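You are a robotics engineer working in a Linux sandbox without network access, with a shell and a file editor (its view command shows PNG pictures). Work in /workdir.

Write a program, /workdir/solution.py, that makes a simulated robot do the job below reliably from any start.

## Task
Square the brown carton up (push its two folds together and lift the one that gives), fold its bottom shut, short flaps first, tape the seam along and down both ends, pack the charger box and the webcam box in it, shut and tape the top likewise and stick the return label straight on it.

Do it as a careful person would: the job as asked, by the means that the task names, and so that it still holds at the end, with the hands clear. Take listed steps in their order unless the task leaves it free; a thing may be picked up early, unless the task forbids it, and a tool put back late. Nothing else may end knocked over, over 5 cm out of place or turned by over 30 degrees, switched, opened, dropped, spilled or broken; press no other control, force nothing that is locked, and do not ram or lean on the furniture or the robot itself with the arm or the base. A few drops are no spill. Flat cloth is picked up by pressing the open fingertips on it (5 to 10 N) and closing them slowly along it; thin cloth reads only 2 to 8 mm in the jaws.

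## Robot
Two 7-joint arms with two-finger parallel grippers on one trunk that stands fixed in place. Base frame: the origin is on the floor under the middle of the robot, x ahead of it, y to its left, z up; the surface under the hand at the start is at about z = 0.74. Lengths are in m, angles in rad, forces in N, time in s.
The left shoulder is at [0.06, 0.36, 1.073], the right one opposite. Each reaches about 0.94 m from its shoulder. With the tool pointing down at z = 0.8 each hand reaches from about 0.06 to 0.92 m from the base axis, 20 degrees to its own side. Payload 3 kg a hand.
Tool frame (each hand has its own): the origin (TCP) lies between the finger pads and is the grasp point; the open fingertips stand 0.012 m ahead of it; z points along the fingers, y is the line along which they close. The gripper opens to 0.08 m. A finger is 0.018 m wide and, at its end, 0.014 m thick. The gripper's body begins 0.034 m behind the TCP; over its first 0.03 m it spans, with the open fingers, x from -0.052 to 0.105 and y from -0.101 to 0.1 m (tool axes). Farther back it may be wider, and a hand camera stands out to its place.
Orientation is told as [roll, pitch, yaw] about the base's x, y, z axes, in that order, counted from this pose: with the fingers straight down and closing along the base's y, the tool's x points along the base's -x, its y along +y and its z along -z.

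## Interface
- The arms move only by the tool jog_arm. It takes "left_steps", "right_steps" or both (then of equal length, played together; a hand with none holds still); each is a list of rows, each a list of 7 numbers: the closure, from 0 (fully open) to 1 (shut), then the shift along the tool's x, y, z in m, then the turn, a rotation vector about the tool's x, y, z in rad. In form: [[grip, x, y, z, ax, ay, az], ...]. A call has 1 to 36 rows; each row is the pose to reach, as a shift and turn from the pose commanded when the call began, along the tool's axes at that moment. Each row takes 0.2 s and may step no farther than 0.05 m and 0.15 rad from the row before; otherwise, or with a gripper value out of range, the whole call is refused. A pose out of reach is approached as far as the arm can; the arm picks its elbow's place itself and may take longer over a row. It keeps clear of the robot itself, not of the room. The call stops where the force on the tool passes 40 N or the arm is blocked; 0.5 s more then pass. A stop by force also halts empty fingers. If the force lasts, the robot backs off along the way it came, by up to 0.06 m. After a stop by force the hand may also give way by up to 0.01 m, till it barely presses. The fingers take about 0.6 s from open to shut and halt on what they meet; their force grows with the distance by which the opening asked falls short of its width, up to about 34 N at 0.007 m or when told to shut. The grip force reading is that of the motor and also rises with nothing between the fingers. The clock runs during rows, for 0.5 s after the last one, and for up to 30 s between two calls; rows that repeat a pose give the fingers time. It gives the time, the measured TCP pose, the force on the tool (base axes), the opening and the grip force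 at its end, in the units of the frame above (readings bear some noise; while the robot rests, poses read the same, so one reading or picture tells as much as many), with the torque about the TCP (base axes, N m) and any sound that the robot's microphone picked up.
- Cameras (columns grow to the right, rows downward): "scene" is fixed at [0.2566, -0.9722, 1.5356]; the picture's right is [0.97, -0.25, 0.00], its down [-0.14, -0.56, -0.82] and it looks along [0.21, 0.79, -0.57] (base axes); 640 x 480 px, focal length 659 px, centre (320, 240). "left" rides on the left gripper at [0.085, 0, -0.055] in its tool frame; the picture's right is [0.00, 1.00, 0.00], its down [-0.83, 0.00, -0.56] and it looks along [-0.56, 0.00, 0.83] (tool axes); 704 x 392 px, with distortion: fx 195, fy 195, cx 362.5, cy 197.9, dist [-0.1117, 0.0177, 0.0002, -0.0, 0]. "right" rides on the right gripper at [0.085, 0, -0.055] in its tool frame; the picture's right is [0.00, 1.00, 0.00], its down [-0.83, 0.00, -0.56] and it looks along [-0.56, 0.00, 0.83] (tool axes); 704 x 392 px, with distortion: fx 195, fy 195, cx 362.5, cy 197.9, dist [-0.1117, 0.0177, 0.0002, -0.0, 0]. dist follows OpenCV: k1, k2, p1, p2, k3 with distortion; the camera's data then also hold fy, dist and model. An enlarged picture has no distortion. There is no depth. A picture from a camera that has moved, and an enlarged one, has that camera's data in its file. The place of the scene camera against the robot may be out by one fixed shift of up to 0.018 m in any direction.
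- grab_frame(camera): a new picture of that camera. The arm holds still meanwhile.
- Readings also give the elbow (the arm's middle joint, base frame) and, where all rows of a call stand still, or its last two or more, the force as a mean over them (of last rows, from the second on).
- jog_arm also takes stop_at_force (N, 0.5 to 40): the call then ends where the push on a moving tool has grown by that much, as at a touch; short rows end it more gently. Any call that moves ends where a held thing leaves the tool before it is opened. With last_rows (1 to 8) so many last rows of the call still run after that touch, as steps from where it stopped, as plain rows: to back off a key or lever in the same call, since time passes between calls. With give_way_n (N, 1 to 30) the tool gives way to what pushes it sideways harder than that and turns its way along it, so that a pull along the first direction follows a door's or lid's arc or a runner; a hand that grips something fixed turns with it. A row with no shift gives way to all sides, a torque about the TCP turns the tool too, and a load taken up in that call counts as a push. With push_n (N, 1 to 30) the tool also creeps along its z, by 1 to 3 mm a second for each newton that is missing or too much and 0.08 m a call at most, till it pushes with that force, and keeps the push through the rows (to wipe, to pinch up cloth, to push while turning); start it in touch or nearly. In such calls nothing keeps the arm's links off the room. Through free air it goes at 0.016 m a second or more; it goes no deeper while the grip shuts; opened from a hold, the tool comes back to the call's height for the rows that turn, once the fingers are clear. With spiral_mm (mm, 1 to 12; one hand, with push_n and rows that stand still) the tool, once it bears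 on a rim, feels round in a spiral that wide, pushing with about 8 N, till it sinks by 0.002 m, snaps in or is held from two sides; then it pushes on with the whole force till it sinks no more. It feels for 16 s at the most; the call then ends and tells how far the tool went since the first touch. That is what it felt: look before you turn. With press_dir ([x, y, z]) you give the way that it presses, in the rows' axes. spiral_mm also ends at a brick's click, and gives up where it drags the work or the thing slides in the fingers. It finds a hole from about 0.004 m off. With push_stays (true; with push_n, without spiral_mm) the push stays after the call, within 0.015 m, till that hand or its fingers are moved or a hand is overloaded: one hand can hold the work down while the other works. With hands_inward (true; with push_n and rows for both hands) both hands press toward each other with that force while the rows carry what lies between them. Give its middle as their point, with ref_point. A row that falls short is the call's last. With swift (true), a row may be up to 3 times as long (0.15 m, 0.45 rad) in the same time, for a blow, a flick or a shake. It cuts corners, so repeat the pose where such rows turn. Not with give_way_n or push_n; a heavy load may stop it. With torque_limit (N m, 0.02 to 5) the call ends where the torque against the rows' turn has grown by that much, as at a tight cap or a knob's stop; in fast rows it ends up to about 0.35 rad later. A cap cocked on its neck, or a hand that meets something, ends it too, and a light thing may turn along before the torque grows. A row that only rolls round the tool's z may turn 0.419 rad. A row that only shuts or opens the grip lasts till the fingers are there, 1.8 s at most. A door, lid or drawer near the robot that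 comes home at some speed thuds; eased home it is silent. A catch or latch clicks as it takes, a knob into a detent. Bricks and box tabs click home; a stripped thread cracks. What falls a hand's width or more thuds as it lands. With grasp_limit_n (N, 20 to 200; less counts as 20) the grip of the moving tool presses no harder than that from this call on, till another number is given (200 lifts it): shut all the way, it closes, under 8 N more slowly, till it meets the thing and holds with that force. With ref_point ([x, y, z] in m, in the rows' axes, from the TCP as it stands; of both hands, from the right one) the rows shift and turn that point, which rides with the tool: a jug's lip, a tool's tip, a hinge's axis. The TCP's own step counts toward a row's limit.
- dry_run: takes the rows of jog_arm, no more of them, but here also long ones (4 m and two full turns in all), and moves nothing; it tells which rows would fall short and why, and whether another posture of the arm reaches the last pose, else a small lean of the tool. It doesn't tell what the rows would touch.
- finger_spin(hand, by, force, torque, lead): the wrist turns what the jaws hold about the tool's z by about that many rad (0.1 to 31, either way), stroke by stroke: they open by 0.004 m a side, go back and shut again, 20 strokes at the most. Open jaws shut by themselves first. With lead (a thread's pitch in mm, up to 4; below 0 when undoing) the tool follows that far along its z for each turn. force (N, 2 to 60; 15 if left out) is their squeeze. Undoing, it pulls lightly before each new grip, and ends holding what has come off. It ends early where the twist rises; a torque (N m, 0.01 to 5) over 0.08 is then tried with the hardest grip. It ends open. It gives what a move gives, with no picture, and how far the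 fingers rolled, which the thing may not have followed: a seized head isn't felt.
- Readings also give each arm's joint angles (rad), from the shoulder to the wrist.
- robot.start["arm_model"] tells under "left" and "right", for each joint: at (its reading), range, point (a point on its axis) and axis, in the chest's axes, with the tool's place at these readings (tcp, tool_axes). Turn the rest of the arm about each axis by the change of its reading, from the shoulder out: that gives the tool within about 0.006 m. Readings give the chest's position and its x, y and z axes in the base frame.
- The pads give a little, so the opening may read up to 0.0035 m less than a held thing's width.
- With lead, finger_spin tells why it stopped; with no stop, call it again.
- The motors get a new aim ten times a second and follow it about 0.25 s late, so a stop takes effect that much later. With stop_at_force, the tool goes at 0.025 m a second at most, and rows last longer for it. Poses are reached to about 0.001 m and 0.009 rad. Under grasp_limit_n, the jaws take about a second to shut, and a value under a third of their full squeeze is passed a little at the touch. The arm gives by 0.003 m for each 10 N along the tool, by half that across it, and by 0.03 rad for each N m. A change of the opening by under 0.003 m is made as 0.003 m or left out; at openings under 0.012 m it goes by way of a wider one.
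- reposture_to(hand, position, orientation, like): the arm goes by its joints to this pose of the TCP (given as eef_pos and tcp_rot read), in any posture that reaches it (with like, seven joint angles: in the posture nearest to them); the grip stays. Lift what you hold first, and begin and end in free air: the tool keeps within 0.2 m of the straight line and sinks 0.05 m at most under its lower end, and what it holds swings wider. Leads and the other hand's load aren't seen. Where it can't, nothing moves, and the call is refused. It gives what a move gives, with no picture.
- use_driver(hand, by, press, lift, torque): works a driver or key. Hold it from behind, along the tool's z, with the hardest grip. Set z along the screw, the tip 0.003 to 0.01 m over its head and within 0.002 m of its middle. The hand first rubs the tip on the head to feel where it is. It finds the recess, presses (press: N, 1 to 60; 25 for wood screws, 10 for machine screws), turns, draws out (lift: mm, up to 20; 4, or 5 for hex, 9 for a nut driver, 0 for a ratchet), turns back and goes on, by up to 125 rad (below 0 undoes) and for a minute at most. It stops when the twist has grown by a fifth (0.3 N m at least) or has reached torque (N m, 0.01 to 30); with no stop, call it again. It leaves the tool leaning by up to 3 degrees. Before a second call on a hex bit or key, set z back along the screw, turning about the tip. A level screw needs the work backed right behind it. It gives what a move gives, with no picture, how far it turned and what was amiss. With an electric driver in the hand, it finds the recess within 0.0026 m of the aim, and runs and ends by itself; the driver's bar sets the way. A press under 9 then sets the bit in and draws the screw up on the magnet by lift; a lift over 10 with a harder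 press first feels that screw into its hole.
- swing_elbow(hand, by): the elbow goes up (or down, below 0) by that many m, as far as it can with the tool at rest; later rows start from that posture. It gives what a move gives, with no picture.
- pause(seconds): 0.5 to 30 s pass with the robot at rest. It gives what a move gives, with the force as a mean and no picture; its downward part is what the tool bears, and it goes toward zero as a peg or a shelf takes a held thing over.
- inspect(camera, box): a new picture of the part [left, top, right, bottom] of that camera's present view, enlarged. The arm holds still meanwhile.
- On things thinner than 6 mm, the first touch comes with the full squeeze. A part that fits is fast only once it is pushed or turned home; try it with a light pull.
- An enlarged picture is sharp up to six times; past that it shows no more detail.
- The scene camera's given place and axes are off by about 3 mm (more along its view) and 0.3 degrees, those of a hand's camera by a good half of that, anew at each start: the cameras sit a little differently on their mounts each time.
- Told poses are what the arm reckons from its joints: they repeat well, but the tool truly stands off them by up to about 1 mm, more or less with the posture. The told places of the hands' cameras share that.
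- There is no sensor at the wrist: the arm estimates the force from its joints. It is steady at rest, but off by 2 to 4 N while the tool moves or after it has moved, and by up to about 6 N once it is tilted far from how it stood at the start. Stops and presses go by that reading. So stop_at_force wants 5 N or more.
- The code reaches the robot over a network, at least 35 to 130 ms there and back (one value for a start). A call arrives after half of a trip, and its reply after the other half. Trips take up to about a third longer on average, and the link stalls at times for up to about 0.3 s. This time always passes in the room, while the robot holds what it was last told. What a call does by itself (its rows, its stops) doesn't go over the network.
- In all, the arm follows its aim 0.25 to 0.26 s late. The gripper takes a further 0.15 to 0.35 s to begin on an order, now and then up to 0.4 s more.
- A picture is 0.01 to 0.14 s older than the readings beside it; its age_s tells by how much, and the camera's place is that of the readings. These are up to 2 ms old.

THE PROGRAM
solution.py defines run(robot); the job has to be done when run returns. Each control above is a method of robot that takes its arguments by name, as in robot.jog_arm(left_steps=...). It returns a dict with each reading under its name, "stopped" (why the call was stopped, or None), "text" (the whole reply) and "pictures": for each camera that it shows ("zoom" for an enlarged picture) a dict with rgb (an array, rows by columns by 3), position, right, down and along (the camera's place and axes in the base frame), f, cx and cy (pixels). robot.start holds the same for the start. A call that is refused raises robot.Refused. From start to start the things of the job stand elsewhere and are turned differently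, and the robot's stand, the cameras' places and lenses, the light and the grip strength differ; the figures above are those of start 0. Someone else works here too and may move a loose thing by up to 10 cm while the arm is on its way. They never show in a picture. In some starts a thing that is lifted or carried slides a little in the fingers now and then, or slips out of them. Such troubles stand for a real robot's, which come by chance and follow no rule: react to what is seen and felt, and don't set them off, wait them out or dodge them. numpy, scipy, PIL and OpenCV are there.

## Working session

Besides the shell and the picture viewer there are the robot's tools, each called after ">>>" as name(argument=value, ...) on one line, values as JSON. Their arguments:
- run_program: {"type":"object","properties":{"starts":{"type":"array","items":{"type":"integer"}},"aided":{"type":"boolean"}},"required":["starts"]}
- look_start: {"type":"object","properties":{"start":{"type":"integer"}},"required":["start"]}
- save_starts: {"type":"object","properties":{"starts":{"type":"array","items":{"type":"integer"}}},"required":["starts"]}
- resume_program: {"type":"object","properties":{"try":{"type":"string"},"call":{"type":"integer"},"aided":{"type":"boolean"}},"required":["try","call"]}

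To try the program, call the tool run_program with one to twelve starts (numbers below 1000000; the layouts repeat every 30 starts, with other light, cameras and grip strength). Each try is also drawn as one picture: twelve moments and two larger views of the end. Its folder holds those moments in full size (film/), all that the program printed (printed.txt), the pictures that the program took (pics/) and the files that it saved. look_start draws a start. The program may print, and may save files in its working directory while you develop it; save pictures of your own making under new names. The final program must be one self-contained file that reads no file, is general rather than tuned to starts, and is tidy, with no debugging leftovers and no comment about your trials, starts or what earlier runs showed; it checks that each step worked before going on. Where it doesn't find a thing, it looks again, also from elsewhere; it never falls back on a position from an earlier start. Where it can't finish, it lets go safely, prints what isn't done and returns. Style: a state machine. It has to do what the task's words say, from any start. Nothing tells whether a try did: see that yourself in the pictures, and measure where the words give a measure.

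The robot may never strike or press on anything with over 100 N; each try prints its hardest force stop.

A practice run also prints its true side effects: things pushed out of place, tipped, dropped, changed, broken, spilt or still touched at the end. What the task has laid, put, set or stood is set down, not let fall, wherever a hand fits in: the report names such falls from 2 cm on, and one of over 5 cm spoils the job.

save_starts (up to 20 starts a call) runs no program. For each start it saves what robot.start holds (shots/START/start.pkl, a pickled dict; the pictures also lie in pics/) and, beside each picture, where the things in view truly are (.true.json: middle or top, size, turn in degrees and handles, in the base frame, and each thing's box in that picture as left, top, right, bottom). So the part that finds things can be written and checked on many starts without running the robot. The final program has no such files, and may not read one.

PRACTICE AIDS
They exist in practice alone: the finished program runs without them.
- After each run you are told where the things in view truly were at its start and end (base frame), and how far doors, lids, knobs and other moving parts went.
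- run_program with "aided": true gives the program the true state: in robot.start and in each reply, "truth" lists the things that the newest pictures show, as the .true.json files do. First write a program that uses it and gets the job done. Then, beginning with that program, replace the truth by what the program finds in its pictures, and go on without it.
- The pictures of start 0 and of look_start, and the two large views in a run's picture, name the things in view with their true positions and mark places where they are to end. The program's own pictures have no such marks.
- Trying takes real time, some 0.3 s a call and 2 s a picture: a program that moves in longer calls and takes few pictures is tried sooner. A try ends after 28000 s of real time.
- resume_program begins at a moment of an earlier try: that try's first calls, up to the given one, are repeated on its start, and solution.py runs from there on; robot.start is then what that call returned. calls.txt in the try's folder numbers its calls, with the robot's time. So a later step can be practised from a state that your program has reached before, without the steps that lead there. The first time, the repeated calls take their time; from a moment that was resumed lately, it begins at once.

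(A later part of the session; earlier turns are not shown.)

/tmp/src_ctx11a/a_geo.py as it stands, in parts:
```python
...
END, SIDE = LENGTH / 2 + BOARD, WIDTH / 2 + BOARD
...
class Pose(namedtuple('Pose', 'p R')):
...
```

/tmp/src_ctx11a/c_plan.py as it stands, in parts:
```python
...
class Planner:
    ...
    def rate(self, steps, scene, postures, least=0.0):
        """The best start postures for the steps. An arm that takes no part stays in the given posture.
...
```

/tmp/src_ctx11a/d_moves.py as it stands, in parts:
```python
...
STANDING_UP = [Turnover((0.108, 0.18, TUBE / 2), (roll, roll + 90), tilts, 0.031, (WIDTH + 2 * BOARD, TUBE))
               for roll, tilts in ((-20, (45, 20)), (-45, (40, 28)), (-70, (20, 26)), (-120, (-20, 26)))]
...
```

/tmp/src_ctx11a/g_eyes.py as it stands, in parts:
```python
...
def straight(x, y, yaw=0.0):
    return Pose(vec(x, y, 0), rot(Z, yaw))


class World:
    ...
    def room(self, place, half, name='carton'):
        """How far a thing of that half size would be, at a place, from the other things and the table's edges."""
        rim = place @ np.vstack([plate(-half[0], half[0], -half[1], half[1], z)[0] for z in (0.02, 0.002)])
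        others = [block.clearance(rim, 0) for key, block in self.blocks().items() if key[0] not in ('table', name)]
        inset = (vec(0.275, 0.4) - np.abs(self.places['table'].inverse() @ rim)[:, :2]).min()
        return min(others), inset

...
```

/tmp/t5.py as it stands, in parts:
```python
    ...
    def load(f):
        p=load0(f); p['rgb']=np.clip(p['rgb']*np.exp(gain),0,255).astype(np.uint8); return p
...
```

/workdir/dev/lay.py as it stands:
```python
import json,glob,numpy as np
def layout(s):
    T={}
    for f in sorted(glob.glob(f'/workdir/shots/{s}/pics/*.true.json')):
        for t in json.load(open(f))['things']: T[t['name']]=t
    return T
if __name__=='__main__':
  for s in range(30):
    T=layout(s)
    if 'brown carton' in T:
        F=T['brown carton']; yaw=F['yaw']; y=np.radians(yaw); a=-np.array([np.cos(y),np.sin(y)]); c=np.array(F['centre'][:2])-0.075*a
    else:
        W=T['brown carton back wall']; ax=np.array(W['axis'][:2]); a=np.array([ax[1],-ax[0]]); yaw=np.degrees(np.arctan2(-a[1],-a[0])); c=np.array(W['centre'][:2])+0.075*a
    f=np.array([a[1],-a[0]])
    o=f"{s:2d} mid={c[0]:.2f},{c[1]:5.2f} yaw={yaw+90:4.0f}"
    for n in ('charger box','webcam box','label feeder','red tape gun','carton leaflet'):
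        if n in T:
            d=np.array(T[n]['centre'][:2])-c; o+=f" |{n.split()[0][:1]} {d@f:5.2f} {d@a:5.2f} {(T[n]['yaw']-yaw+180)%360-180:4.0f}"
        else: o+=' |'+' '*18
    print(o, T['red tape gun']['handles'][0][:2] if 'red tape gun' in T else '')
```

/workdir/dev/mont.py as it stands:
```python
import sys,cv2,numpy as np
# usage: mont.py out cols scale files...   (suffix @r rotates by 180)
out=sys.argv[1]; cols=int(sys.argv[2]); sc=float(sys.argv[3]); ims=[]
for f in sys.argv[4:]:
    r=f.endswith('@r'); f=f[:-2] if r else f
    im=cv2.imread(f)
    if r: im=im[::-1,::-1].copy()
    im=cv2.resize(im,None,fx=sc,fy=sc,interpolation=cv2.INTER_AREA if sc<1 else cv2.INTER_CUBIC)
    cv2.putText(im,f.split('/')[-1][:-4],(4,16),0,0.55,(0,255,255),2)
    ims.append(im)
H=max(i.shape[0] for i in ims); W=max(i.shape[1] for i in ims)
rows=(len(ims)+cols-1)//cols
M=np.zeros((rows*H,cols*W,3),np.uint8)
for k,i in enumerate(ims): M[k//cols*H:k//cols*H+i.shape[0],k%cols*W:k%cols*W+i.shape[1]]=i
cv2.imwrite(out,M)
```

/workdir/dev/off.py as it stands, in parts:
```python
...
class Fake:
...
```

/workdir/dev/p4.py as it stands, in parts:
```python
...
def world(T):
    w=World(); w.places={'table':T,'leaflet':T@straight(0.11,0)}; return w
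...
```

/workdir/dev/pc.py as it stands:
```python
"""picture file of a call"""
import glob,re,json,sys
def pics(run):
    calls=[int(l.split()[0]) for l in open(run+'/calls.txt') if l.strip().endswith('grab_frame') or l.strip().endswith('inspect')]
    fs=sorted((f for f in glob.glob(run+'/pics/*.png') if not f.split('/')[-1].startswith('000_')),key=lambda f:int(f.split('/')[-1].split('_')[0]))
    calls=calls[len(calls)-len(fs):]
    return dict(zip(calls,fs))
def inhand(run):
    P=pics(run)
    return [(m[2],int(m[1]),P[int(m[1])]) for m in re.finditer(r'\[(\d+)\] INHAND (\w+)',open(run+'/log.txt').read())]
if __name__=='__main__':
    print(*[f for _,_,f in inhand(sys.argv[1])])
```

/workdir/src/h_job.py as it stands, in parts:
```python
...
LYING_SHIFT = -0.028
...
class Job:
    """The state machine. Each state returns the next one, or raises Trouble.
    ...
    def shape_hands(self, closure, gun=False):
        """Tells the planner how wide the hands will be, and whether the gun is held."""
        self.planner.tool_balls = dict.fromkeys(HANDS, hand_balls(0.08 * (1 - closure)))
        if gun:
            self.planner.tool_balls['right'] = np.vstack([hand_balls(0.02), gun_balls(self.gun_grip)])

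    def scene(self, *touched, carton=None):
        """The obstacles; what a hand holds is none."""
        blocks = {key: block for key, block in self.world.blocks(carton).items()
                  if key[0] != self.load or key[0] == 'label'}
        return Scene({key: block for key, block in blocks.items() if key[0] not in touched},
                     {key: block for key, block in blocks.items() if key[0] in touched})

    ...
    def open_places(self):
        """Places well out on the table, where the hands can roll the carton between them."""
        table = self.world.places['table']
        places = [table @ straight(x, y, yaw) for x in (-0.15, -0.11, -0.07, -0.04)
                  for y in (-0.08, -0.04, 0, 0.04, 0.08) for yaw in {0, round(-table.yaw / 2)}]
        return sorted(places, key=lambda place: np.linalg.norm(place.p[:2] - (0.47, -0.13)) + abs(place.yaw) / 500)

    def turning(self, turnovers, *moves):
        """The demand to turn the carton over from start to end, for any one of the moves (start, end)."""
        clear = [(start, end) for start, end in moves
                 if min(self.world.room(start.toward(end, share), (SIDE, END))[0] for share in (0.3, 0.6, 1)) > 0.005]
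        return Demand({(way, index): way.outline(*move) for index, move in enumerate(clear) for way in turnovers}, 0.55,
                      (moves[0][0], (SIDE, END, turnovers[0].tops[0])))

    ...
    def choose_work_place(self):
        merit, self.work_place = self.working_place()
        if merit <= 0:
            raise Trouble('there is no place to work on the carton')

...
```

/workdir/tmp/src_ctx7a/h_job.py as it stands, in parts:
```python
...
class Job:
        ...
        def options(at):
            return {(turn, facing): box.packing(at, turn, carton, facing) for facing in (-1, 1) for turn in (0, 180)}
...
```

```bash
cd /workdir; cat dev/off.py; cat dev/tg.sh; cat dev/lk.py; cat runs/076_start300029/log.txt | cut -c1-220 | head -90
```

```text
"""offline plan chain: off.py layouts..."""
import sys,glob,pickle,time,os
sys.path.insert(0,'/workdir/dev')
from lay import layout
exec(''.join(open(f).read() for f in sorted(glob.glob('/workdir/src/*.py'))))
np.set_printoptions(precision=2,suppress=True,linewidth=200)
def world_of(s):
    fs=[f for f in sorted(glob.glob('/workdir/runs/*/st_*_make_room.pkl')) if int(f.split('start')[1].split('/')[0])%30==s]
    if fs: return {k:Pose(v[1],v[2]) for k,v in pickle.load(open(fs[-1],'rb'))['world']['places'].items()}
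    T=layout(s); P={}
    L=T['carton leaflet']; lf=spot(*L['centre'][:2],L['yaw']+90); P['leaflet']=lf@straight(-0.076,0); P['table']=lf@straight(-0.185,0)
    if 'brown carton' in T: F=T['brown carton']; P['carton']=spot(*F['centre'][:2],F['yaw']+90)@straight(0,-0.075)
    else:
        W=T['brown carton back wall']; ax=W['axis']; P['carton']=spot(*W['centre'][:2],math.degrees(math.atan2(ax[1],ax[0])))@straight(0,0.075)
        if abs(P['carton'].yaw)>90: P['carton']=spot(*W['centre'][:2],P['carton'].yaw+180)@straight(0,0.075)
    for n in PARCELS: P[n]=spot(*T[n]['centre'][:2],T[n]['yaw'])
    G=T.get('red tape gun'); P['tape gun']=spot(*G['handles'][0][:2],G['yaw']) if G else P['table']@straight(-0.163,-0.316,2)
    G=T.get('return label'); P['label']=spot(*G['centre'][:2],G['yaw']+90) if G else P['table']@straight(0.076,0.315)
    return P
class Fake:
    class Refused(Exception): pass
    def __init__(s,n):
        s.start=pickle.load(open(f'/workdir/shots/{n}/start.pkl','rb')); s.arms={h:Arm(h,s.start) for h in HANDS}
        s.q={h:vec(*s.start[h+'_joint angles']) for h in HANDS}; s.aim={h:s.arms[h].pose(s.q[h]) for h in HANDS}; s.calls=0
    def rep(s):
        r={'stopped':None}; s.calls+=1
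        for h in HANDS:
            p=s.arms[h].pose(s.q[h]); r.update({h+'_eef_pos':p.p,h+'_tcp_rot':Rotation.from_matrix(p.R@DOWN).as_euler('xyz'),h+'_joint angles':s.q[h],h+'_width':0.022})
        return r
    def jog_arm(s,**a):
        for h in HANDS:
            base=s.aim[h]
            for row in a.get(h+'_steps',[]):
                s.aim[h]=base@Pose(vec(*row[1:4]),Rotation.from_rotvec(row[4:]).as_matrix()); s.q[h]=s.arms[h].solve(s.q[h][None],s.aim[h],2)[0][0]
        return s.rep()
    def pause(s,seconds): return s.rep()
    def reposture_to(s,hand,position,like,orientation):
        s.q[hand]=vec(*like); s.aim[hand]=s.arms[hand].pose(s.q[hand]); return s.rep()
OUT=[]
def spy(w,name,*forms):
    if name not in w.places: w.places[name]=TRUE[name]
    if forms: w.places[name],w.shapes[name]=forms[0]
    w.extras[name]=[u for u,_ in w.shapes[name].extras]
    return True
Job.holds=lambda j,n: j.load==n and n is not None
World.spy=spy; Job.look=lambda *a,**k:None
def squeeze(j,step,gap,*a): j.rig.go(step(-0.004)); return -0.004
Job.squeeze=squeeze
_roll=TapeStroke.roll
TapeStroke.roll=lambda t,*w,**k:(_roll(t,*w,**k)[0]*0,['rip','snap'])
def _press(t,point,inward,reach,force): t.roll(vec(*point)+reach/2*vec(*inward[1:],0)*(reach>0.01)); return True
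TapeStroke.press=_press
locate_held_gun=lambda *a:(slid(0,0,float(os.environ.get('DROOP',0))),1)
World.classify=lambda w,*a:w.views.update(left=None)
World.share=lambda w,k,f:0.2
World.taped=lambda *a:True
World.label_on_lid=lambda *a:0
_ap=Job.approach
def ap(j,options,scene,*a):
    key,plan=j.best(options,scene,*a)
    if plan.merit<LIM: OUT.append(f'{CUR[0]}={plan.merit:.2f}({"".join(c for c in plan.why if c not in "(),\'0123456789")[:14].strip()})')
    return _ap(j,options,scene,*a)
Job.approach=ap
_route=Planner.route
def route(p,*a):
    r=_route(p,*a)
    if r[0]<0.5: OUT.append(f'route:{CUR[0]}={r[0]:.2f}')
    return r
Planner.route=route
CUR=[None]; LIM=float(os.environ.get('LIM',0.4))
def one(n):
    global TRUE
    TRUE=world_of(n); OUT.clear(); t=time.time(); job=Job(Fake(n)); state=job.survey; f=lambda p:f'{p.p[0]:.2f},{p.p[1]:.2f},{p.yaw:.0f}'
    try:
        while state:
            CUR[0]=state.__name__; old=job.world.places.get('carton'); state=state(); new=job.world.places.get('carton')
            if CUR[0]=='free_box' and job.world.places[job.parcel] is not TRUE[job.parcel]: d=TRUE[job.parcel].inverse()@job.world.places[job.parcel]; OUT.append('DRAW'+job.parcel[:3]+f(d))
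            if CUR[0]=='move_gun_aside': OUT.append('GUN')
            if CUR[0] in('make_room','stand_up','carry','turn_over','shove') and old.gap_to(new)[0]>0.005: OUT.append(f'{CUR[0][:2]}>{f(new)}')
    except Trouble as e: OUT.append(f'TROUBLE {CUR[0]} {e} '+str([(f.name,f.line or f.lineno) for f in __import__('traceback').extract_tb(e.__traceback__)[1:]])+str(job.rig.postures))
    return f'{n:2d} T{f(TRUE["table"])} {time.time()-t:.0f}s '+' '.join(OUT)
if __name__=='__main__':
    from multiprocessing import Pool
    with Pool(2) as p:
        for r in p.imap(one,[int(a) for a in sys.argv[1:]] or range(30)): print(r,flush=True)
#!/bin/bash
d=${1:-$(ls -d /workdir/runs/* | tail -1)}; grep '^@' $d/log.txt | sed 's/  */ /g; s/@ //; s/\[ /[/g; s/ \]/]/' | awk '{printf "%s; ", $0} END{print ""}'
"""load a look: views(run, n)"""
import sys,glob,json,pickle
sys.path.insert(0,'/workdir/dev')
exec(''.join(open(f).read() for f in sorted(glob.glob('/workdir/src/*.py'))))
from PIL import Image
from pc import pics
np.set_printoptions(precision=3,suppress=True,linewidth=200)
START=pickle.load(open('/workdir/shots/16/start.pkl','rb')); ARMS={h:Arm(h,START) for h in HANDS}
def load(f):
    d=json.load(open(f[:-4]+'.json')); d['rgb']=np.array(Image.open(f).convert('RGB')); return d
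def world_at(f):
    run=f.rsplit('/',1)[0]; L=pickle.load(open(f,'rb')); P=pics(run)
    balls=[ARMS[h].balls(L['q'][h],hand_balls(L['widths'][h])) for h in HANDS]; arms=[np.concatenate(p) for p in zip(*balls)]
    w=World(); w.views={h:View(load(P[c]),arms) for h,c in L['calls'].items()}; w.places={k:Pose(*v) for k,v in L['places'].items()}; w.greys=L['greys']
    return w,L
def bgr(v): return np.clip(v.rgb[:,:,::-1],0,255).astype(np.uint8).copy()
def draw(im,v,faces,col=(0,255,0)):
    cv2.drawContours(im,cv2.findContours(v.silhouette(faces),cv2.RETR_LIST,cv2.CHAIN_APPROX_NONE)[0],-1,col,1); return im
def mapim(m): return (np.dstack([np.clip(-m,0,1),np.clip(m,0,1),0*m])*255).astype(np.uint8)
[0] == survey t=0.0
  plan 0 0.98 right joint limit
  route 1.00 ['left', 'right']
  [1] rep left FL[1.8, 2.3, -0.3] FR[0.7, 0.6, -0.7] w 0.0799 0.0799  
  [2] rep left FL[0.2, 2.8, 0.2] FR[0.7, -0.2, 0.7] w 0.0799 0.0799  
  [3] rep right FL[-1.2, 1.7, 1.0] FR[-0.4, 0.4, -1.5] w 0.0799 0.0799  
  [4] rep right FL[-1.5, 1.5, 1.0] FR[0.3, -0.3, 0.1] w 0.0799 0.0799  
  [5] jog LR FL[-1.6, 1.5, 1.1] FR[0.3, -0.5, 0.0] w 0.0799 0.0799  
  [7] spy table m=0.51 [ 0.522 -0.178] 0.2 ex=[] 
  [7] spy leaflet m=0.87 [ 0.632 -0.179] -0.1 ex=[] 
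  [7] spy carton m=0.97 [ 0.417 -0.184] 0.2 ex=[] 
  [7] spy tape gun m=0.77 [ 0.359 -0.498] 2.1 ex=[] 
  [7] spy label m=0.88 [0.599 0.134] 0.3 ex=[] 
  [7] spy charger box m=0.93 [0.331 0.115] 94.4 ex=[] 
  [7] spy webcam box m=0.84 [0.465 0.134] 123.4 ex=[] 
[7] == make_room t=5.5
  place[squaring_place] 0.42 (array([ 0.442, -0.184]), 8) 15.7s
  place[working_place] 0.58 (array([ 0.392, -0.154]), -16) 1.6s
  plan 0 0.63 right joint limit
  route 1.00 ['left', 'right']
  [8] rep left FL[0.6, 1.3, 1.6] FR[-0.6, 0.3, -1.8] w 0.0799 0.0799  
  [9] rep left FL[0.0, 1.4, 1.7] FR[-0.8, -0.3, 0.5] w 0.0799 0.0799  
  [10] rep right FL[0.0, 0.2, 1.0] FR[-0.8, -0.4, 0.2] w 0.0799 0.0799  
  [11] rep right FL[0.7, 0.1, 0.9] FR[0.3, -0.3, 0.1] w 0.0799 0.0799  
  [12] rep right FL[0.4, 0.4, 1.3] FR[-1.0, 2.1, 0.7] w 0.0799 0.0799  
  [13] rep right FL[0.6, 0.7, 1.1] FR[1.1, -0.2, 0.0] w 0.0799 0.0799  
  [14] jog LR FL[0.5, 0.6, 1.2] FR[2.1, 1.2, 0.5] w 0.0799 0.0799  
  [15] jog LR FL[0.3, 0.3, 0.9] FR[2.0, 1.2, 0.5] w 0.0322 0.0322  
  [17] spy carton m=0.96 [ 0.42  -0.179] -0.1 ex=[] moved [2. 4.] -0.3
  [18] jog LR FL[-0.6, 1.5, 1.2] FR[0.0, 1.7, -1.0] w 0.0322 0.0322  
  [19] jog LR FL[-3.3, 4.8, 14.0] FR[-3.5, -2.0, 20.0] w 0.0326 0.0318  
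  [20] jog LR FL[-4.9, 7.6, 12.7] FR[-8.5, -2.4, 20.6] w 0.0322 0.0318  
  [21] jog LR FL[0.1, 2.1, 0.5] FR[0.9, -0.1, 0.3] w 0.0322 0.0322  
[21] == square t=37.6
  plan 0 0.52 right ('tape gun', 122)
  route 1.00 ['left', 'right']
  [22] rep left FL[1.7, 0.1, 0.4] FR[1.1, 1.5, 0.8] w 0.0322 0.0322  
  [23] rep left FL[-0.4, 0.6, -0.4] FR[-0.3, 0.4, 0.0] w 0.0322 0.0322  
  [24] rep right FL[-0.1, 1.3, 0.5] FR[0.2, 0.5, 0.4] w 0.0322 0.0322  
  [25] rep right FL[-0.1, 2.1, 0.5] FR[-1.0, 0.7, -0.6] w 0.0322 0.0322  
  [26] jog LR FL[0.1, 2.5, 0.5] FR[-0.8, 1.0, 0.4] w 0.0322 0.0322  
  [27] jog LR FL[0.2, 2.6, 0.5] FR[-0.7, 0.9, 0.4] w 0.0322 0.0322  
  [29] spy carton m=0.95 [ 0.441 -0.184] 8.2 ex=[] moved [-1.  0.] 0.0
  [30] jog LR FL[-0.5, 2.2, 1.0] FR[-0.2, 1.2, 0.6] w 0.0322 0.0322  
  [31] jog LR FL[-0.2, 2.7, 3.7] FR[-0.8, -0.5, 0.3] w 0.0322 0.0322  
  [32] jog LR FL[-1.4, 9.6, 3.1] FR[-0.7, -3.8, -0.4] w 0.0322 0.0322  
  [33] jog LR FL[-2.4, 12.6, 3.9] FR[-0.1, -7.7, -0.4] w 0.0322 0.0322  
  [34] jog LR FL[-1.4, 14.7, 4.3] FR[0.0, -9.3, -1.3] w 0.0322 0.0322  
  [35] jog LR FL[-2.2, 17.9, 5.2] FR[0.4, -11.3, -1.3] w 0.0322 0.0322  
  [36] jog LR FL[-4.4, 19.9, 6.6] FR[1.4, -15.2, -0.7] w 0.0322 0.0322  
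  [37] jog LR FL[-3.4, 21.6, 6.8] FR[1.6, -17.3, -1.1] w 0.0322 0.0322  
  [38] jog LR FL[-4.5, 25.2, 7.9] FR[2.1, -19.8, -0.6] w 0.0322 0.0322  
  [39] jog LR FL[-3.4, 27.3, 8.3] FR[1.9, -22.0, -0.1] w 0.0322 0.0322  
  [40] jog LR FL[-2.7, 7.2, 0.9] FR[-0.4, -4.4, -0.1] w 0.0322 0.0322  
  [41] jog LR FL[0.9, 2.7, 2.4] FR[0.2, -1.5, 0.8] w 0.0322 0.0322  
  [42] pau  FL[0.7, 2.9, 2.7] FR[0.2, -1.4, 0.8] w 0.0322 0.0322  
  [43] jog LR FL[0.8, 0.1, 2.2] FR[0.2, -0.7, 2.7] w 0.0322 0.0322  
  [44] jog L FL[-0.4, -1.7, 0.7] FR[0.1, -0.9, 2.7] w 0.0322 0.0322  
  [45] jog LR FL[1.6, 0.4, -2.2] FR[-1.0, 1.6, -0.8] w 0.0322 0.0322  
[45] == check_square t=95.1
  plan 0 0.98 right joint limit
  route 1.00 ['left', 'right']
  [46] rep left FL[0.0, 1.7, 0.0] FR[-1.4, 1.1, -0.6] w 0.0322 0.0322  
  [47] rep left FL[-0.3, 0.3, 1.4] FR[-1.2, -0.4, -0.1] w 0.0322 0.0322  
  [48] rep left FL[0.9, 0.5, 0.0] FR[-2.0, 0.1, 0.4] w 0.0322 0.0322  
  [49] rep left FL[-0.5, 0.9, 1.3] FR[-1.1, 0.5, -1.0] w 0.0322 0.0322  
  [50] rep right FL[-0.1, 0.9, 1.6] FR[0.0, 1.8, 1.0] w 0.0322 0.0322  
  [51] rep right FL[0.0, 2.4, 0.5] FR[0.3, -0.7, -1.2] w 0.0322 0.0322  
  [52] rep right FL[0.1, 2.9, 0.6] FR[1.7, 0.6, 0.8] w 0.0322 0.0322  
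  [53] rep right FL[0.1, 3.2, 0.5] FR[-1.0, -1.0, 0.7] w 0.0322 0.0322  
  [54] jog LR FL[0.0, 3.1, 0.5] FR[-0.5, -0.9, 1.1] w 0.0322 0.0322  
  [56] spy carton m=1.09 [ 0.444 -0.215] 7.5 ex=[91.] moved [-1. -3.] -0.8
  [56] spy tape gun m=0.92 [ 0.359 -0.499] 3.4 ex=[] moved [-0. -1.] 1.2
  [56] spy label m=1.02 [0.599 0.135] 0.3 ex=[] moved [-0.  1.] -0.0
  [56] spy charger box m=1.08 [0.331 0.115] 94.9 ex=[] moved [1. 0.] 0.4
  [56] spy webcam box m=1.00 [0.466 0.134] 122.9 ex=[] moved [ 0. -0.] -0.5
[56] == stand_up t=106.7
  place[working_place] 0.58 (array([ 0.392, -0.154]), -16) 5.9s
  place[landing] -0.10 (array([ 0.412, -0.139]), 0) 2.9s
[56] TROUBLE <run_path>.Trouble: there is no room to turn the carton
  [57] jog LR FL[0.8, 2.3, 0.0] FR[0.6, 0.1, 0.4] w 0.0322 0.0322  
[57] == check_standing t=112.4
  plan 0 0.98 right joint limit
  route 1.00 ['left', 'right']
  [58] rep left FL[-0.8, 1.0, 2.2] FR[0.7, 0.5, 0.4] w 0.0322 0.0322  
  [59] rep left FL[1.5, 1.7, 0.9] FR[1.1, 0.7, 0.3] w 0.0322 0.0322  
  [60] rep right FL[1.4, 2.1, 1.0] FR[-0.3, 2.2, 0.8] w 0.0322 0.0322  
  [61] rep right FL[1.3, 2.1, 1.0] FR[0.0, 0.2, 0.0] w 0.0322 0.0322  
  [62] jog LR FL[1.3, 2.1, 1.0] FR[0.1, 0.1, -0.1] w 0.0322 0.0322  
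  [64] spy carton m=0.54 [ 0.406 -0.235] 12.1 ex=[ 32. -10.  30.  -2.] moved [-40. -15.] 4.7
```

```bash
cd /workdir; cat > dev/st.py <<'E'
"""load a saved state into an offline Job: job_at('runs/N/st_X.pkl')"""
import sys,os
sys.path.insert(0,'/workdir/dev')
_n=__name__; __name__='offmod'
exec(open('/workdir/dev/off.py').read())
__name__=_n
def unplain(v):
    if isinstance(v, tuple) and v and isinstance(v[0], str) and v[0] == 'POSE': return Pose(v[1], v[2])
    if isinstance(v, dict): return {k: unplain(x) for k, x in v.items()}
    return v
def job_at(f):
    n=int(f.split('start')[1].split('/')[0])%30
    m=unplain(pickle.load(open(f,'rb'))); job=Job(Fake(n))
    vars(job).update(m['job']); vars(job.world).update(m['world']); job.world.shapes['carton']=eval(m['carton'])
    return job
E
cat > /tmp/a.py <<'E'
exec(open('/workdir/dev/st.py').read())
job=job_at('runs/076_start300029/st_056_stand_up.pkl')
job.choose_work_place()
start=job.world.places['carton']; print(start.p,start.yaw)
def show(start,ends):
  for end in ends:
    d=job.turning(STANDING_UP,(start,end)); job.shape_hands(d.closure); sc=job.scene(*d.touched,carton=d.carton)
    print(end.p[:2],round(end.yaw),np.round(job.world.room(end,(SIDE,END)),3),[(round(p.merit,2),p.why) for p in (job.planner.rate(s,sc,job.planner.parked,-1) for s in d.options.values())])
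show(start,[job.work_place]+job.open_places()[:14]+[start])
job=job_at('runs/076_start300029/st_021_square.pkl')
s2=job.world.places['carton']@straight(0,LYING_SHIFT); print(s2.p,s2.yaw)
show(s2,[s2]+job.open_places()[:3])
E
OMP_NUM_THREADS=1 python /tmp/a.py
```

```text
[ 0.44 -0.21  0.74] 7.456584070946887
[ 0.39 -0.15] -16 [0.08 0.04] [(-1.0, 'right reach'), (-1.0, 'left reach'), (-1.0, 'right reach'), (-1.0, 'right reach')]
[ 0.48 -0.14] 0 [0.07 0.16] [(np.float64(-1.08), "left ('label', 0)"), (-1.0, 'left reach'), (np.float64(-1.07), "right ('tape gun', 0)"), (np.float64(-1.06), "right ('tape gun', 62)")]
[ 0.45 -0.14] 0 [0.08 0.13] [(np.float64(-1.08), "left ('label', 1)"), (-1.0, 'left reach'), (np.float64(-1.07), "right ('tape gun', 0)"), (np.float64(-1.06), "right ('tape gun', 62)")]
[ 0.48 -0.1 ] 0 [0.06 0.16] [(np.float64(-1.08), "left ('label', 0)"), (-1.0, 'left reach'), (np.float64(-1.07), "right ('tape gun', 0)"), (np.float64(-1.06), "right ('tape gun', 62)")]
[ 0.45 -0.1 ] 0 [0.04 0.13] [(np.float64(-1.08), "left ('label', 1)"), (-1.0, 'left reach'), (np.float64(-1.07), "right ('tape gun', 0)"), (np.float64(-1.06), "right ('tape gun', 62)")]
[ 0.48 -0.18] 0 [0.07 0.16] [(np.float64(-1.08), "left ('label', 0)"), (-1.0, 'left reach'), (np.float64(-1.07), "right ('tape gun', 0)"), (np.float64(-1.06), "right ('tape gun', 62)")]
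[ 0.45 -0.18] 0 [0.1  0.13] [(np.float64(-1.06), "left ('label', 1)"), (-1.0, 'left reach'), (np.float64(-1.07), "right ('tape gun', 0)"), (np.float64(-1.06), "right ('tape gun', 62)")]
[ 0.41 -0.14] 0 [0.08 0.09] [(np.float64(-0.11), "left ('webcam box', 0)"), (-1.0, 'left reach'), (np.float64(-1.08), "right ('tape gun', 0)"), (np.float64(-1.06), "right ('tape gun', 62)")]
[ 0.41 -0.1 ] 0 [0.04 0.09] [(np.float64(-0.51), "left ('webcam box', 0)"), (-1.0, 'left reach'), (np.float64(-1.08), "right ('tape gun', 0)"), (np.float64(-1.06), "right ('tape gun', 62)")]
[ 0.41 -0.18] 0 [0.12 0.09] [(np.float64(-1.01), "right ('tape gun', 62)"), (-1.0, 'left reach'), (np.float64(-1.07), "right ('tape gun', 0)"), (np.float64(-1.06), "right ('tape gun', 62)")]
[ 0.48 -0.22] 0 [0.07 0.16] [(np.float64(-0.49), "left ('label', 0)"), (-1.0, 'left reach'), (np.float64(-1.07), "right ('tape gun', 0)"), (np.float64(-1.06), "right ('tape gun', 62)")]
[ 0.45 -0.22] 0 [0.08 0.13] [(np.float64(-1.05), "right ('tape gun', 62)"), (-1.0, 'left reach'), (np.float64(-1.07), "right ('tape gun', 0)"), (np.float64(-1.06), "right ('tape gun', 62)")]
[ 0.37 -0.14] 0 [0.08 0.05] [(np.float64(-0.2), "left ('webcam box', 0)"), (-1.0, 'left reach'), (np.float64(-1.08), "right ('tape gun', 0)"), (np.float64(-1.06), "right ('tape gun', 62)")]
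[ 0.37 -0.1 ] 0 [0.04 0.05] [(np.float64(-0.51), "left ('webcam box', 0)"), (-1.0, 'left reach'), (np.float64(-1.08), "right ('tape gun', 0)"), (np.float64(-1.06), "right ('tape gun', 62)")]
[ 0.41 -0.22] 0 [0.08 0.09] [(np.float64(-1.06), "right ('tape gun', 62)"), (-1.0, 'left reach'), (np.float64(-1.07), "right ('tape gun', 0)"), (np.float64(-1.06), "right ('tape gun', 62)")]
[ 0.44 -0.21] 7 [0.09 0.1 ] [(np.float64(-0.25), "right ('tape gun', 2)"), (-1.0, 'left reach'), (np.float64(-1.07), "right ('tape gun', 0)"), (np.float64(-1.06), "right ('tape gun', 62)")]
[ 0.45 -0.21  0.74] 8.19704712135448
[ 0.45 -0.21] 8 [0.09 0.11] [(np.float64(0.42), "right ('tape gun', 2)"), (-1.0, 'left reach'), (np.float64(-1.07), "right ('tape gun', 0)"), (np.float64(-1.01), "right ('tape gun', 62)")]
[ 0.48 -0.14] 0 [0.07 0.16] [(np.float64(-1.08), "left ('label', 0)"), (-1.0, 'left reach'), (np.float64(-1.07), "right ('tape gun', 0)"), (np.float64(-1.01), "right ('tape gun', 62)")]
[ 0.45 -0.14] 0 [0.08 0.13] [(np.float64(-1.08), "left ('label', 1)"), (-1.0, 'left reach'), (np.float64(-1.07), "right ('tape gun', 0)"), (np.float64(-1.01), "right ('tape gun', 62)")]
[ 0.48 -0.1 ] 0 [0.06 0.16] [(np.float64(-1.08), "left ('label', 0)"), (-1.0, 'left reach'), (np.float64(-1.07), "right ('tape gun', 0)"), (np.float64(-1.01), "right ('tape gun', 62)")]
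```

```bash
cd /workdir; for r in 300012 300020; do echo == $r; cat runs/076_start$r/printed.txt | cut -c1-200; awk '/== check_tape/{c++} c>=2' runs/076_start$r/log.txt | cut -c1-150 | head -90; done
```

```text
== 300012
take_box: a move was stopped: stopped in row 5 (left hand): the force on the tool changed by as much as was asked; the commanded pose now lies on the row's line, as far along as the tool got
@ 394 check_box: the charger box is not in the carton
@ 407 425 take_box charger box moved [-25.   0.] 0.91
take_box: the arms have no room (left ('label', 0))
@ 425 check_box: the charger box is not in the carton
@ 435 tape: the arms did not get there
@ 581 tape: the arms did not get there
@ 600 738 stick_label carton moved [  8. -24.] 0.93
check_label: the label is stuck on 8 degrees askew
@ 779 Not done: stick the label
end 785 check_label 1000s
[700] == check_tape t=1193.1
  plan 20 0.56 right joint limit
  route 1.00 ['left', 'right']
  [701] rep left FL[-0.2, -0.7, 0.1] FR[-0.4, 1.2, -0.4] w 0.0518 0.0558  
  [702] rep left FL[-0.4, 0.2, 0.0] FR[-0.3, 1.3, -0.4] w 0.0518 0.0558  
  [703] rep right FL[-0.6, -0.3, -0.6] FR[0.2, 0.4, 0.0] w 0.0518 0.0558  
  [704] rep right FL[0.5, -1.6, 0.7] FR[1.1, 0.4, -0.1] w 0.0518 0.0558  
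  [705] rep right FL[-0.7, -1.2, 0.2] FR[1.3, -0.3, -0.6] w 0.0518 0.0558  
  [706] rep right FL[-0.8, -2.6, 0.2] FR[0.9, 0.0, -1.1] w 0.0518 0.0558  
  [707] jog LR FL[-0.8, -2.7, 0.3] FR[0.8, 0.0, -1.0] w 0.0518 0.0558  
  [708] jog LR FL[-0.8, -2.6, 0.3] FR[0.8, -0.1, -1.0] w 0.0798 0.0798  
  [710] spy carton m=1.08 [ 0.382 -0.199] -9.1 ex=[90. 90. 90. 90.] moved [-0.  3.] -0.5
  [710] CHECK taped  True
[710] == take_label t=1205.5
  plan 1 0.90 left joint limit
  route 1.00 ['left', 'right']
  [711] rep left FL[-0.6, -0.8, -0.7] FR[0.8, 0.0, -0.8] w 0.0798 0.0798  
  [712] rep left FL[-1.5, -0.4, -0.2] FR[1.0, 0.4, -0.7] w 0.0798 0.0798  
  [713] rep left FL[-1.8, -1.2, -0.8] FR[1.0, 0.4, -0.8] w 0.0798 0.0798  
  [714] rep left FL[-1.9, 0.2, 1.3] FR[1.1, 0.5, -0.8] w 0.0798 0.0798  
  [715] rep right FL[-2.8, 0.9, -0.2] FR[1.0, 0.3, 0.4] w 0.0798 0.0798  
  [716] rep right FL[-2.7, 0.0, -0.7] FR[0.6, -0.5, 0.1] w 0.0798 0.0798  
  [717] jog L FL[-2.6, 0.0, -0.8] FR[0.5, -0.5, 0.0] w 0.0798 0.0798  
  [718] jog L FL[-2.6, 0.1, -0.7] FR[0.5, -0.5, 0.0] w 0.0307 0.0798  
  [719] spy label m=0.98 [0.559 0.078] 11.3 ex=[] moved [3. 3.] 0.1
  [720] jog L FL[-0.3, 0.2, 1.3] FR[0.7, 0.0, -0.2] w 0.0307 0.0798  
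  [721] jog L FL[-2.0, 1.2, 1.0] FR[0.7, 0.1, -0.6] w 0.0307 0.0798  
  [722] jog L FL[-2.8, 1.1, 7.5] FR[0.7, 0.1, -0.5] w 0.0003 0.0798  
  [723] jog L FL[-1.0, 2.0, 0.8] FR[0.6, -0.1, -0.3] w 0.0002 0.0798  
  [724] CHECK share white 0.004134672179562906
[724] == stick_label t=1229.9
  plan 0.031 0.44 other arm
  route 1.00 ['left', 'right']
  [725] rep left FL[-1.6, -0.4, 0.8] FR[1.0, 0.0, -0.2] w 0.0002 0.0798  
  [726] rep left FL[-2.4, 0.4, 0.1] FR[1.0, -0.1, -0.8] w 0.0002 0.0798  
  [727] rep left FL[1.1, -0.4, 1.4] FR[1.2, -0.5, -0.7] w 0.0002 0.0798  
  [728] rep left FL[0.9, 0.0, -0.9] FR[1.0, -0.9, -0.3] w 0.0002 0.0798  
  [729] rep left FL[0.4, -0.6, 0.9] FR[1.4, -0.9, -0.1] w 0.0002 0.0798  
  [730] rep left FL[0.3, -1.3, 2.2] FR[1.5, -0.3, -0.2] w 0.0002 0.0798  
  [731] rep right FL[-0.6, -1.3, 1.7] FR[1.2, 1.1, -0.3] w 0.0002 0.0798  
  [732] rep right FL[0.3, -1.4, 1.4] FR[-0.2, 0.2, -0.6] w 0.0002 0.0798  
  [733] rep right FL[-0.8, -1.4, 2.1] FR[0.8, 0.4, 1.4] w 0.0002 0.0798  
  [734] rep right FL[1.0, -2.3, 2.4] FR[2.1, 0.4, -0.9] w 0.0002 0.0798  
  [735] jog LR FL[0.9, -2.3, 2.5] FR[2.0, 0.4, -0.8] w 0.0002 0.0798  
  [736] jog LR FL[0.9, -2.3, 2.5] FR[2.0, 0.3, -0.8] w 0.0002 0.0  
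  [738] spy carton m=0.93 [ 0.387 -0.224] -5.5 ex=[90. 91. 90. 90.] moved [  8. -24.] 3.6
  plan 0.031 0.45 other arm
  route 1.00 ['left', 'right']
  [739] rep left FL[-0.2, 0.0, 3.5] FR[2.2, 0.7, -1.0] w 0.0002 0.0  
  [740] rep left FL[-1.4, -1.8, 2.3] FR[2.4, 1.0, -0.9] w 0.0002 0.0  
  [741] rep right FL[-0.8, -2.2, 2.2] FR[1.2, 1.4, -0.6] w 0.0002 0.0  
  [742] rep right FL[-1.1, -2.0, 1.7] FR[0.6, 1.8, -0.3] w 0.0002 0.0  
  [743] jog LR FL[-1.2, -2.2, 1.7] FR[0.6, 2.0, -0.1] w 0.0002 0.0  
  [744] jog LR FL[-1.2, -2.3, 1.8] FR[0.6, 2.0, -0.1] w 0.0002 0.0  
  [746] spy carton m=1.06 [ 0.386 -0.224] -5.7 ex=[90. 90. 90. 90.] moved [-0. -0.] -0.1
  [747] jog LR FL[0.2, -0.8, 2.0] FR[0.8, 2.0, 0.2] w 0.0002 0.0  
  [748] jog LR FL[1.9, 0.3, 7.7] FR[0.6, 0.6, 0.7] w 0.0003 0.0  
  [749] jog LR FL[1.3, -0.4, 7.0] FR[0.7, 0.2, 0.1] w 0.0003 0.0  
  [750] jog LR FL[1.3, -2.0, 2.7] FR[0.5, 1.0, 2.4] w 0.0002 0.0  stopped in row 6 (right hand): the force on the tool changed by as much as was asked
  [751] jog L FL[-0.2, -2.3, 1.5] FR[2.2, 0.6, 1.5] w 0.0122 0.0  
  [752] jog LR FL[0.6, -1.4, 2.8] FR[0.4, 1.2, 14.2] w 0.0122 0.0  
  [753] jog LR FL[-0.4, 0.2, 1.9] FR[-1.0, -0.1, 15.4] w 0.0122 0.0  
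  [754] jog R FL[0.7, -0.3, 1.7] FR[0.2, 0.5, -1.2] w 0.0122 0.0  
  [755] jog R FL[0.2, -0.4, 1.9] FR[0.0, 0.2, -1.5] w 0.0122 0.0  
  [756] jog R FL[0.0, 0.0, 1.5] FR[0.1, 0.3, -2.0] w 0.0122 0.0  
  [757] jog R FL[-0.1, -0.1, 1.7] FR[1.2, -0.9, -0.9] w 0.0122 0.0  
  [758] jog R FL[0.3, 0.0, 0.7] FR[0.8, 0.6, -0.4] w 0.0122 0.0  
  [759] jog R FL[-0.1, -0.2, 0.8] FR[0.4, 1.1, -0.1] w 0.0122 0.0  
  [760] jog R FL[-0.1, -0.1, 0.8] FR[0.9, 0.9, -0.9] w 0.0122 0.0  
  [761] jog R FL[0.2, -1.1, -0.2] FR[0.4, 0.6, 0.5] w 0.0122 0.04  
  [762] jog R FL[-0.3, -1.1, -0.6] FR[0.2, 0.1, 0.0] w 0.0122 0.04  
  [763] jog R FL[-0.2, -1.1, -0.7] FR[0.7, 0.9, -1.6] w 0.0122 0.04  
  [764] jog R FL[-1.3, -1.0, -0.5] FR[0.3, 1.4, -1.5] w 0.0122 0.04  
  [765] jog R FL[-1.7, -0.4, 0.5] FR[0.3, 0.0, -1.6] w 0.0122 0.04  
  [766] jog R FL[-1.8, -0.4, 0.5] FR[0.6, 0.8, -0.1] w 0.0122 0.04  
  [767] jog R FL[-1.8, -0.4, 0.4] FR[0.6, 1.8, -2.1] w 0.0122 0.04  
  [768] jog R FL[-0.2, 0.2, 2.0] FR[0.7, 0.7, -1.1] w 0.0122 0.04  
[768] == check_label t=1322.7
  plan 0 0.98 right joint limit
  route 1.00 ['left', 'right']
  [769] rep left FL[-1.3, -1.3, 0.9] FR[0.9, 0.5, -0.8] w 0.0122 0.04  
  [770] rep left FL[-0.4, -0.6, 0.7] FR[0.8, 0.6, -0.7] w 0.0122 0.04  
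  [771] rep left FL[-0.4, -0.4, 1.3] FR[0.6, 0.3, -0.6] w 0.0122 0.04  
  [772] rep left FL[-0.2, 2.0, -0.8] FR[0.8, 0.3, -0.5] w 0.0122 0.04  
  [773] rep left FL[-0.6, 0.5, -1.8] FR[0.2, 0.6, -0.3] w 0.0122 0.04  
  [774] rep left FL[0.0, 0.0, 0.1] FR[0.2, 0.4, -0.1] w 0.0122 0.04  
  [775] rep right FL[-0.2, -0.6, -0.5] FR[1.1, 0.5, -0.4] w 0.0122 0.04  
  [776] rep right FL[0.4, -0.5, 0.0] FR[1.4, 1.5, -1.3] w 0.0122 0.04  
  [777] jog LR FL[0.4, -0.4, 0.0] FR[1.4, 1.6, -1.1] w 0.0122 0.04  
  [779] spy carton m=0.87 [ 0.378 -0.228] -6.1 ex=[90. 90. 90. 90.] moved [-8. -4.] -0.4
== 300020
164 STOP stopped in row 4 (right hand): the held thing left the tool; the comma
take_gun: a move was stopped: stopped in row 4 (right hand): the held thing left the tool; the commanded pose is now the measured one
@ 164 174 take_gun tape gun moved [  6. -54.] 0.77
633 stick_label carton moved [ -8. -46.] 0.94
Done.
end 680 check_label 914s
[593] == check_tape t=1001.0
  plan 20 0.34 right joint limit
  route 1.00 ['left', 'right']
  [594] rep left FL[0.2, 1.7, -1.1] FR[-0.7, -0.8, -0.6] w 0.0519 0.0559  
  [595] rep left FL[1.7, 0.6, -1.1] FR[-0.2, -0.6, -1.0] w 0.0519 0.0559  
  [596] rep right FL[1.6, 1.2, -1.1] FR[0.5, -0.5, -0.6] w 0.0519 0.0559  
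  [597] rep right FL[1.4, 1.9, -0.4] FR[0.5, -1.2, -0.7] w 0.0519 0.0559  
  [598] rep right FL[0.2, 1.2, -0.5] FR[0.7, -0.5, -0.9] w 0.0519 0.0559  
  [599] rep right FL[1.8, 0.9, -1.7] FR[0.7, -1.0, -0.5] w 0.0519 0.0559  
  [600] jog LR FL[1.7, 0.9, -1.6] FR[0.9, -1.3, -0.3] w 0.0519 0.0559  
  [601] jog LR FL[2.2, 0.5, -1.2] FR[0.8, -1.5, -0.3] w 0.0799 0.0799  
  [603] spy carton m=1.05 [ 0.36  -0.193] -11.3 ex=[90. 90. 90. 90.] moved [-0. -2.] -1.4
  [603] CHECK taped  True
[603] == take_label t=1011.8
  plan 1 0.93 left joint limit
  route 1.00 ['left', 'right']
  [604] rep left FL[0.9, 0.1, -0.6] FR[0.7, -1.2, -0.3] w 0.0799 0.0799  
  [605] rep left FL[1.3, 0.1, -0.9] FR[1.4, -1.7, -0.6] w 0.0799 0.0799  
  [606] rep left FL[0.3, -1.1, -0.4] FR[1.4, -1.7, -0.6] w 0.0799 0.0799  
  [607] rep left FL[0.1, 0.2, -0.9] FR[1.1, -1.6, -0.6] w 0.0799 0.0799  
  [608] rep right FL[0.6, 0.5, -0.7] FR[1.3, -0.5, -0.8] w 0.0799 0.0799  
  [609] rep right FL[0.3, 0.4, -0.4] FR[0.2, -0.8, -1.6] w 0.0799 0.0799  
  [610] rep right FL[0.8, -1.2, -0.2] FR[0.7, 0.0, -0.8] w 0.0799 0.0799  
  [611] rep right FL[1.3, -0.9, 0.4] FR[1.5, -0.3, -0.2] w 0.0799 0.0799  
  [612] jog L FL[1.2, -0.9, 0.3] FR[1.7, -0.1, -0.3] w 0.0799 0.0799  
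  [613] jog L FL[1.3, -0.9, 0.4] FR[1.7, -0.1, -0.1] w 0.0305 0.0799  
  [614] spy label m=0.99 [0.663 0.117] 9.3 ex=[] moved [3. 0.] -0.4
  [615] jog L FL[0.3, -0.6, -0.9] FR[2.0, 0.1, -0.7] w 0.0305 0.0799  
  [616] jog L FL[-0.7, 0.5, -2.0] FR[1.6, 0.0, -0.6] w 0.0305 0.0799  
  [617] jog L FL[-3.7, -0.8, 6.4] FR[1.5, 0.2, -0.3] w 0.0003 0.0799  
  [618] jog L FL[0.6, -1.6, -1.8] FR[1.4, 0.0, -0.1] w 0.0001 0.0799  
  [619] CHECK share white 0.0029691211401425177
[619] == stick_label t=1038.8
  plan 0.031 0.42 right joint limit
  route 1.00 ['left', 'right']
  [620] rep left FL[0.8, -0.3, 1.1] FR[1.5, 0.2, 0.5] w 0.0001 0.0799  
  [621] rep left FL[2.8, 0.7, -1.0] FR[0.9, -0.1, -0.1] w 0.0001 0.0799  
  [622] rep left FL[2.4, 0.5, -0.3] FR[0.7, -0.3, -0.2] w 0.0001 0.0799  
  [623] rep left FL[2.1, 1.9, -1.3] FR[0.2, -0.1, -0.5] w 0.0 0.0799  
  [624] rep left FL[3.1, 1.5, -0.2] FR[1.1, -0.3, -0.3] w 0.0001 0.0799  
  [625] rep left FL[3.2, 1.0, -1.4] FR[1.0, -0.4, -0.1] w 0.0001 0.0799  
  [626] rep right FL[2.5, 2.1, -1.5] FR[1.0, 0.2, -0.1] w 0.0001 0.0799  
  [627] rep right FL[2.7, 1.8, -1.6] FR[1.2, -0.2, -0.7] w 0.0001 0.0799  
  [628] rep right FL[3.0, 2.5, -0.4] FR[1.3, 0.5, -0.1] w 0.0001 0.0799  
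  [629] rep right FL[3.8, 1.9, -0.2] FR[-0.3, -0.2, -0.5] w 0.0001 0.0799  
  [630] jog LR FL[3.8, 1.9, -0.2] FR[-0.2, -0.3, -0.2] w 0.0001 0.0799  
  [631] jog LR FL[3.7, 2.0, -0.1] FR[-0.2, -0.1, -0.2] w 0.0001 0.0  
  [633] spy carton m=0.94 [ 0.343 -0.237] -8.7 ex=[90. 90. 90. 90.] moved [ -8. -46.] 2.5
  plan 0.031 0.36 right joint limit
  route 0.99 ['left', 'right']
  [634] rep left FL[2.6, 1.6, -0.8] FR[0.2, -0.9, 0.1] w 0.0001 0.0  
  [635] rep left FL[2.5, 1.7, -1.2] FR[0.9, -0.8, 0.3] w 0.0001 0.0  
  [636] rep right FL[2.8, 2.4, -1.1] FR[1.2, -0.7, 0.1] w 0.0001 0.0  
  [637] rep right FL[2.8, 2.3, -0.7] FR[-0.4, -0.9, -1.1] w 0.0001 0.0  
  [638] jog LR FL[2.7, 2.3, -0.8] FR[-0.6, -1.1, -0.9] w 0.0001 0.0  
  [639] jog LR FL[2.7, 2.2, -0.8] FR[-0.4, -1.1, -1.1] w 0.0001 0.0  
  [641] spy carton m=1.07 [ 0.343 -0.238] -8.8 ex=[90. 90. 90. 90.] moved [-0. -1.] -0.1
  [642] jog LR FL[3.3, 1.7, -0.9] FR[-0.2, -0.9, -1.4] w 0.0001 0.0  
  [643] jog LR FL[2.9, 4.6, 7.1] FR[0.0, -0.6, 1.7] w 0.0006 0.0  
  [644] jog LR FL[3.2, 4.3, 7.1] FR[-0.3, 0.7, -0.7] w 0.0006 0.0  
  [645] jog LR FL[2.3, -1.1, 1.7] FR[-0.1, -1.4, 1.9] w 0.0001 0.0  stopped in row 6 (right hand): the force on the tool changed by as much as was ask
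  [646] jog L FL[2.2, 1.9, -1.7] FR[2.3, -1.5, 2.7] w 0.0122 0.0  
  [647] jog LR FL[2.6, 1.8, -0.4] FR[-0.8, -4.1, 17.6] w 0.0122 0.0  
  [648] jog LR FL[2.4, 0.1, -1.3] FR[-0.3, -3.7, 18.1] w 0.0122 0.0  
  [649] jog R FL[3.3, 1.6, -1.9] FR[0.5, -0.3, -0.4] w 0.0122 0.0  
  [650] jog R FL[3.4, 1.7, -2.3] FR[-0.1, -1.9, 0.4] w 0.0122 0.0  
  [651] jog R FL[3.9, 2.7, -1.6] FR[0.3, -1.9, -0.8] w 0.0122 0.0  
  [652] jog R FL[2.7, 2.0, -1.6] FR[0.2, -0.6, -1.1] w 0.0122 0.0  
  [653] jog R FL[2.5, 1.3, -1.1] FR[0.2, 0.8, -0.6] w 0.0122 0.0  
  [654] jog R FL[2.3, 1.4, -1.3] FR[1.6, -0.1, -0.8] w 0.0122 0.0  
  [655] jog R FL[2.6, 0.3, -1.2] FR[1.1, 0.8, 0.3] w 0.0122 0.0  
  [656] jog R FL[2.5, 1.2, -1.3] FR[-0.3, 0.0, 1.1] w 0.0122 0.04  
  [657] jog R FL[2.8, 1.3, -0.9] FR[-0.3, -0.6, -1.0] w 0.0122 0.04  
  [658] jog R FL[3.3, 1.4, -0.8] FR[-0.6, -0.8, 0.7] w 0.0122 0.04  
  [659] jog R FL[2.9, 0.7, -0.1] FR[0.1, -0.5, -0.9] w 0.0122 0.04  
  [660] jog R FL[1.6, 0.6, -0.6] FR[0.9, -1.4, -0.9] w 0.0122 0.04  
  [661] jog R FL[0.9, 0.4, -0.5] FR[-0.3, -1.4, 0.6] w 0.0122 0.04  
  [662] jog R FL[2.1, 0.8, -0.6] FR[-0.6, -0.7, -1.9] w 0.0122 0.04  
  [663] jog R FL[3.4, 0.9, -0.7] FR[1.0, 0.5, 0.4] w 0.0122 0.04  
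[663] == check_label t=1130.8
  plan 0 0.98 right joint limit
  route 1.00 ['left', 'right']
  [664] rep left FL[1.7, 1.1, -1.2] FR[0.9, 0.5, -0.3] w 0.0122 0.04  
  [665] rep left FL[1.1, 0.7, -2.4] FR[1.1, -0.1, -1.0] w 0.0122 0.04  
  [666] rep left FL[0.8, 1.8, -1.5] FR[0.9, 0.0, -0.9] w 0.0122 0.04  
  [667] rep left FL[-0.3, 0.5, -2.4] FR[0.7, -0.2, -1.2] w 0.0122 0.04  
  [668] rep left FL[1.6, 0.6, -1.2] FR[0.6, -0.3, -1.1] w 0.0122 0.04  
  [669] rep left FL[0.4, 0.7, -0.5] FR[-0.6, -0.9, -0.1] w 0.0122 0.04  
  [670] rep right FL[0.0, 0.1, -0.8] FR[1.3, -0.6, 0.0] w 0.0122 0.04  
  [671] rep right FL[1.8, 1.0, -0.8] FR[2.0, -0.3, -1.6] w 0.0122 0.04  
```

```bash
cd /workdir; r=runs/076_start300020; ls $r/film; ls $r/pics | tail -20; sed -n '600,636p' $r/calls.txt | cut -c1-260
```

```text
00_0s.png
01_36s.png
02_93s.png
03_138s.png
04_191s.png
05_284s.png
06_394s.png
07_546s.png
08_753s.png
09_881s.png
10_1030s.png
11_1152s.png
660_left.json
660_left.png
661_right.json
661_right.png
672_left.json
672_left.png
678_left.json
678_left.png
691_left.json
691_left.png
692_right.json
692_right.png
699_left.json
699_left.png
700_right.json
700_right.png
736_left.json
736_left.png
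737_right.json
737_right.png
600 1010.3 s jog_arm
601 1011.8 s jog_arm
602 1011.9 s grab_frame
603 1012.0 s grab_frame
604 1014.2 s reposture_to
605 1015.6 s reposture_to
606 1017.1 s reposture_to
607 1018.6 s reposture_to
608 1020.2 s reposture_to
609 1021.7 s reposture_to
610 1023.2 s reposture_to
611 1024.7 s reposture_to
612 1025.4 s jog_arm
613 1027.2 s jog_arm
614 1027.2 s grab_frame
615 1029.0 s jog_arm
616 1030.4 s jog_arm
617 1031.7 s jog_arm
618 1038.8 s jog_arm
619 1038.9 s grab_frame
620 1040.8 s reposture_to
621 1042.3 s reposture_to
622 1043.8 s reposture_to
623 1045.2 s reposture_to
624 1046.7 s reposture_to
625 1048.2 s reposture_to
626 1049.6 s reposture_to
627 1051.0 s reposture_to
628 1052.4 s reposture_to
629 1053.9 s reposture_to
630 1054.6 s jog_arm
631 1056.3 s jog_arm
632 1056.4 s grab_frame
633 1056.5 s grab_frame
634 1058.9 s reposture_to
635 1059.8 s reposture_to
636 1060.6 s reposture_to
```

```bash
cd /workdir; r=runs/076_start300020; python dev/mont.py /tmp/m.png 2 1 $r/pics/660_left.png $r/pics/672_left.png $r/pics/678_left.png $r/pics/691_left.png $r/film/10_1030s.png $r/film/11_1152s.png
```

```text
(no output)
```

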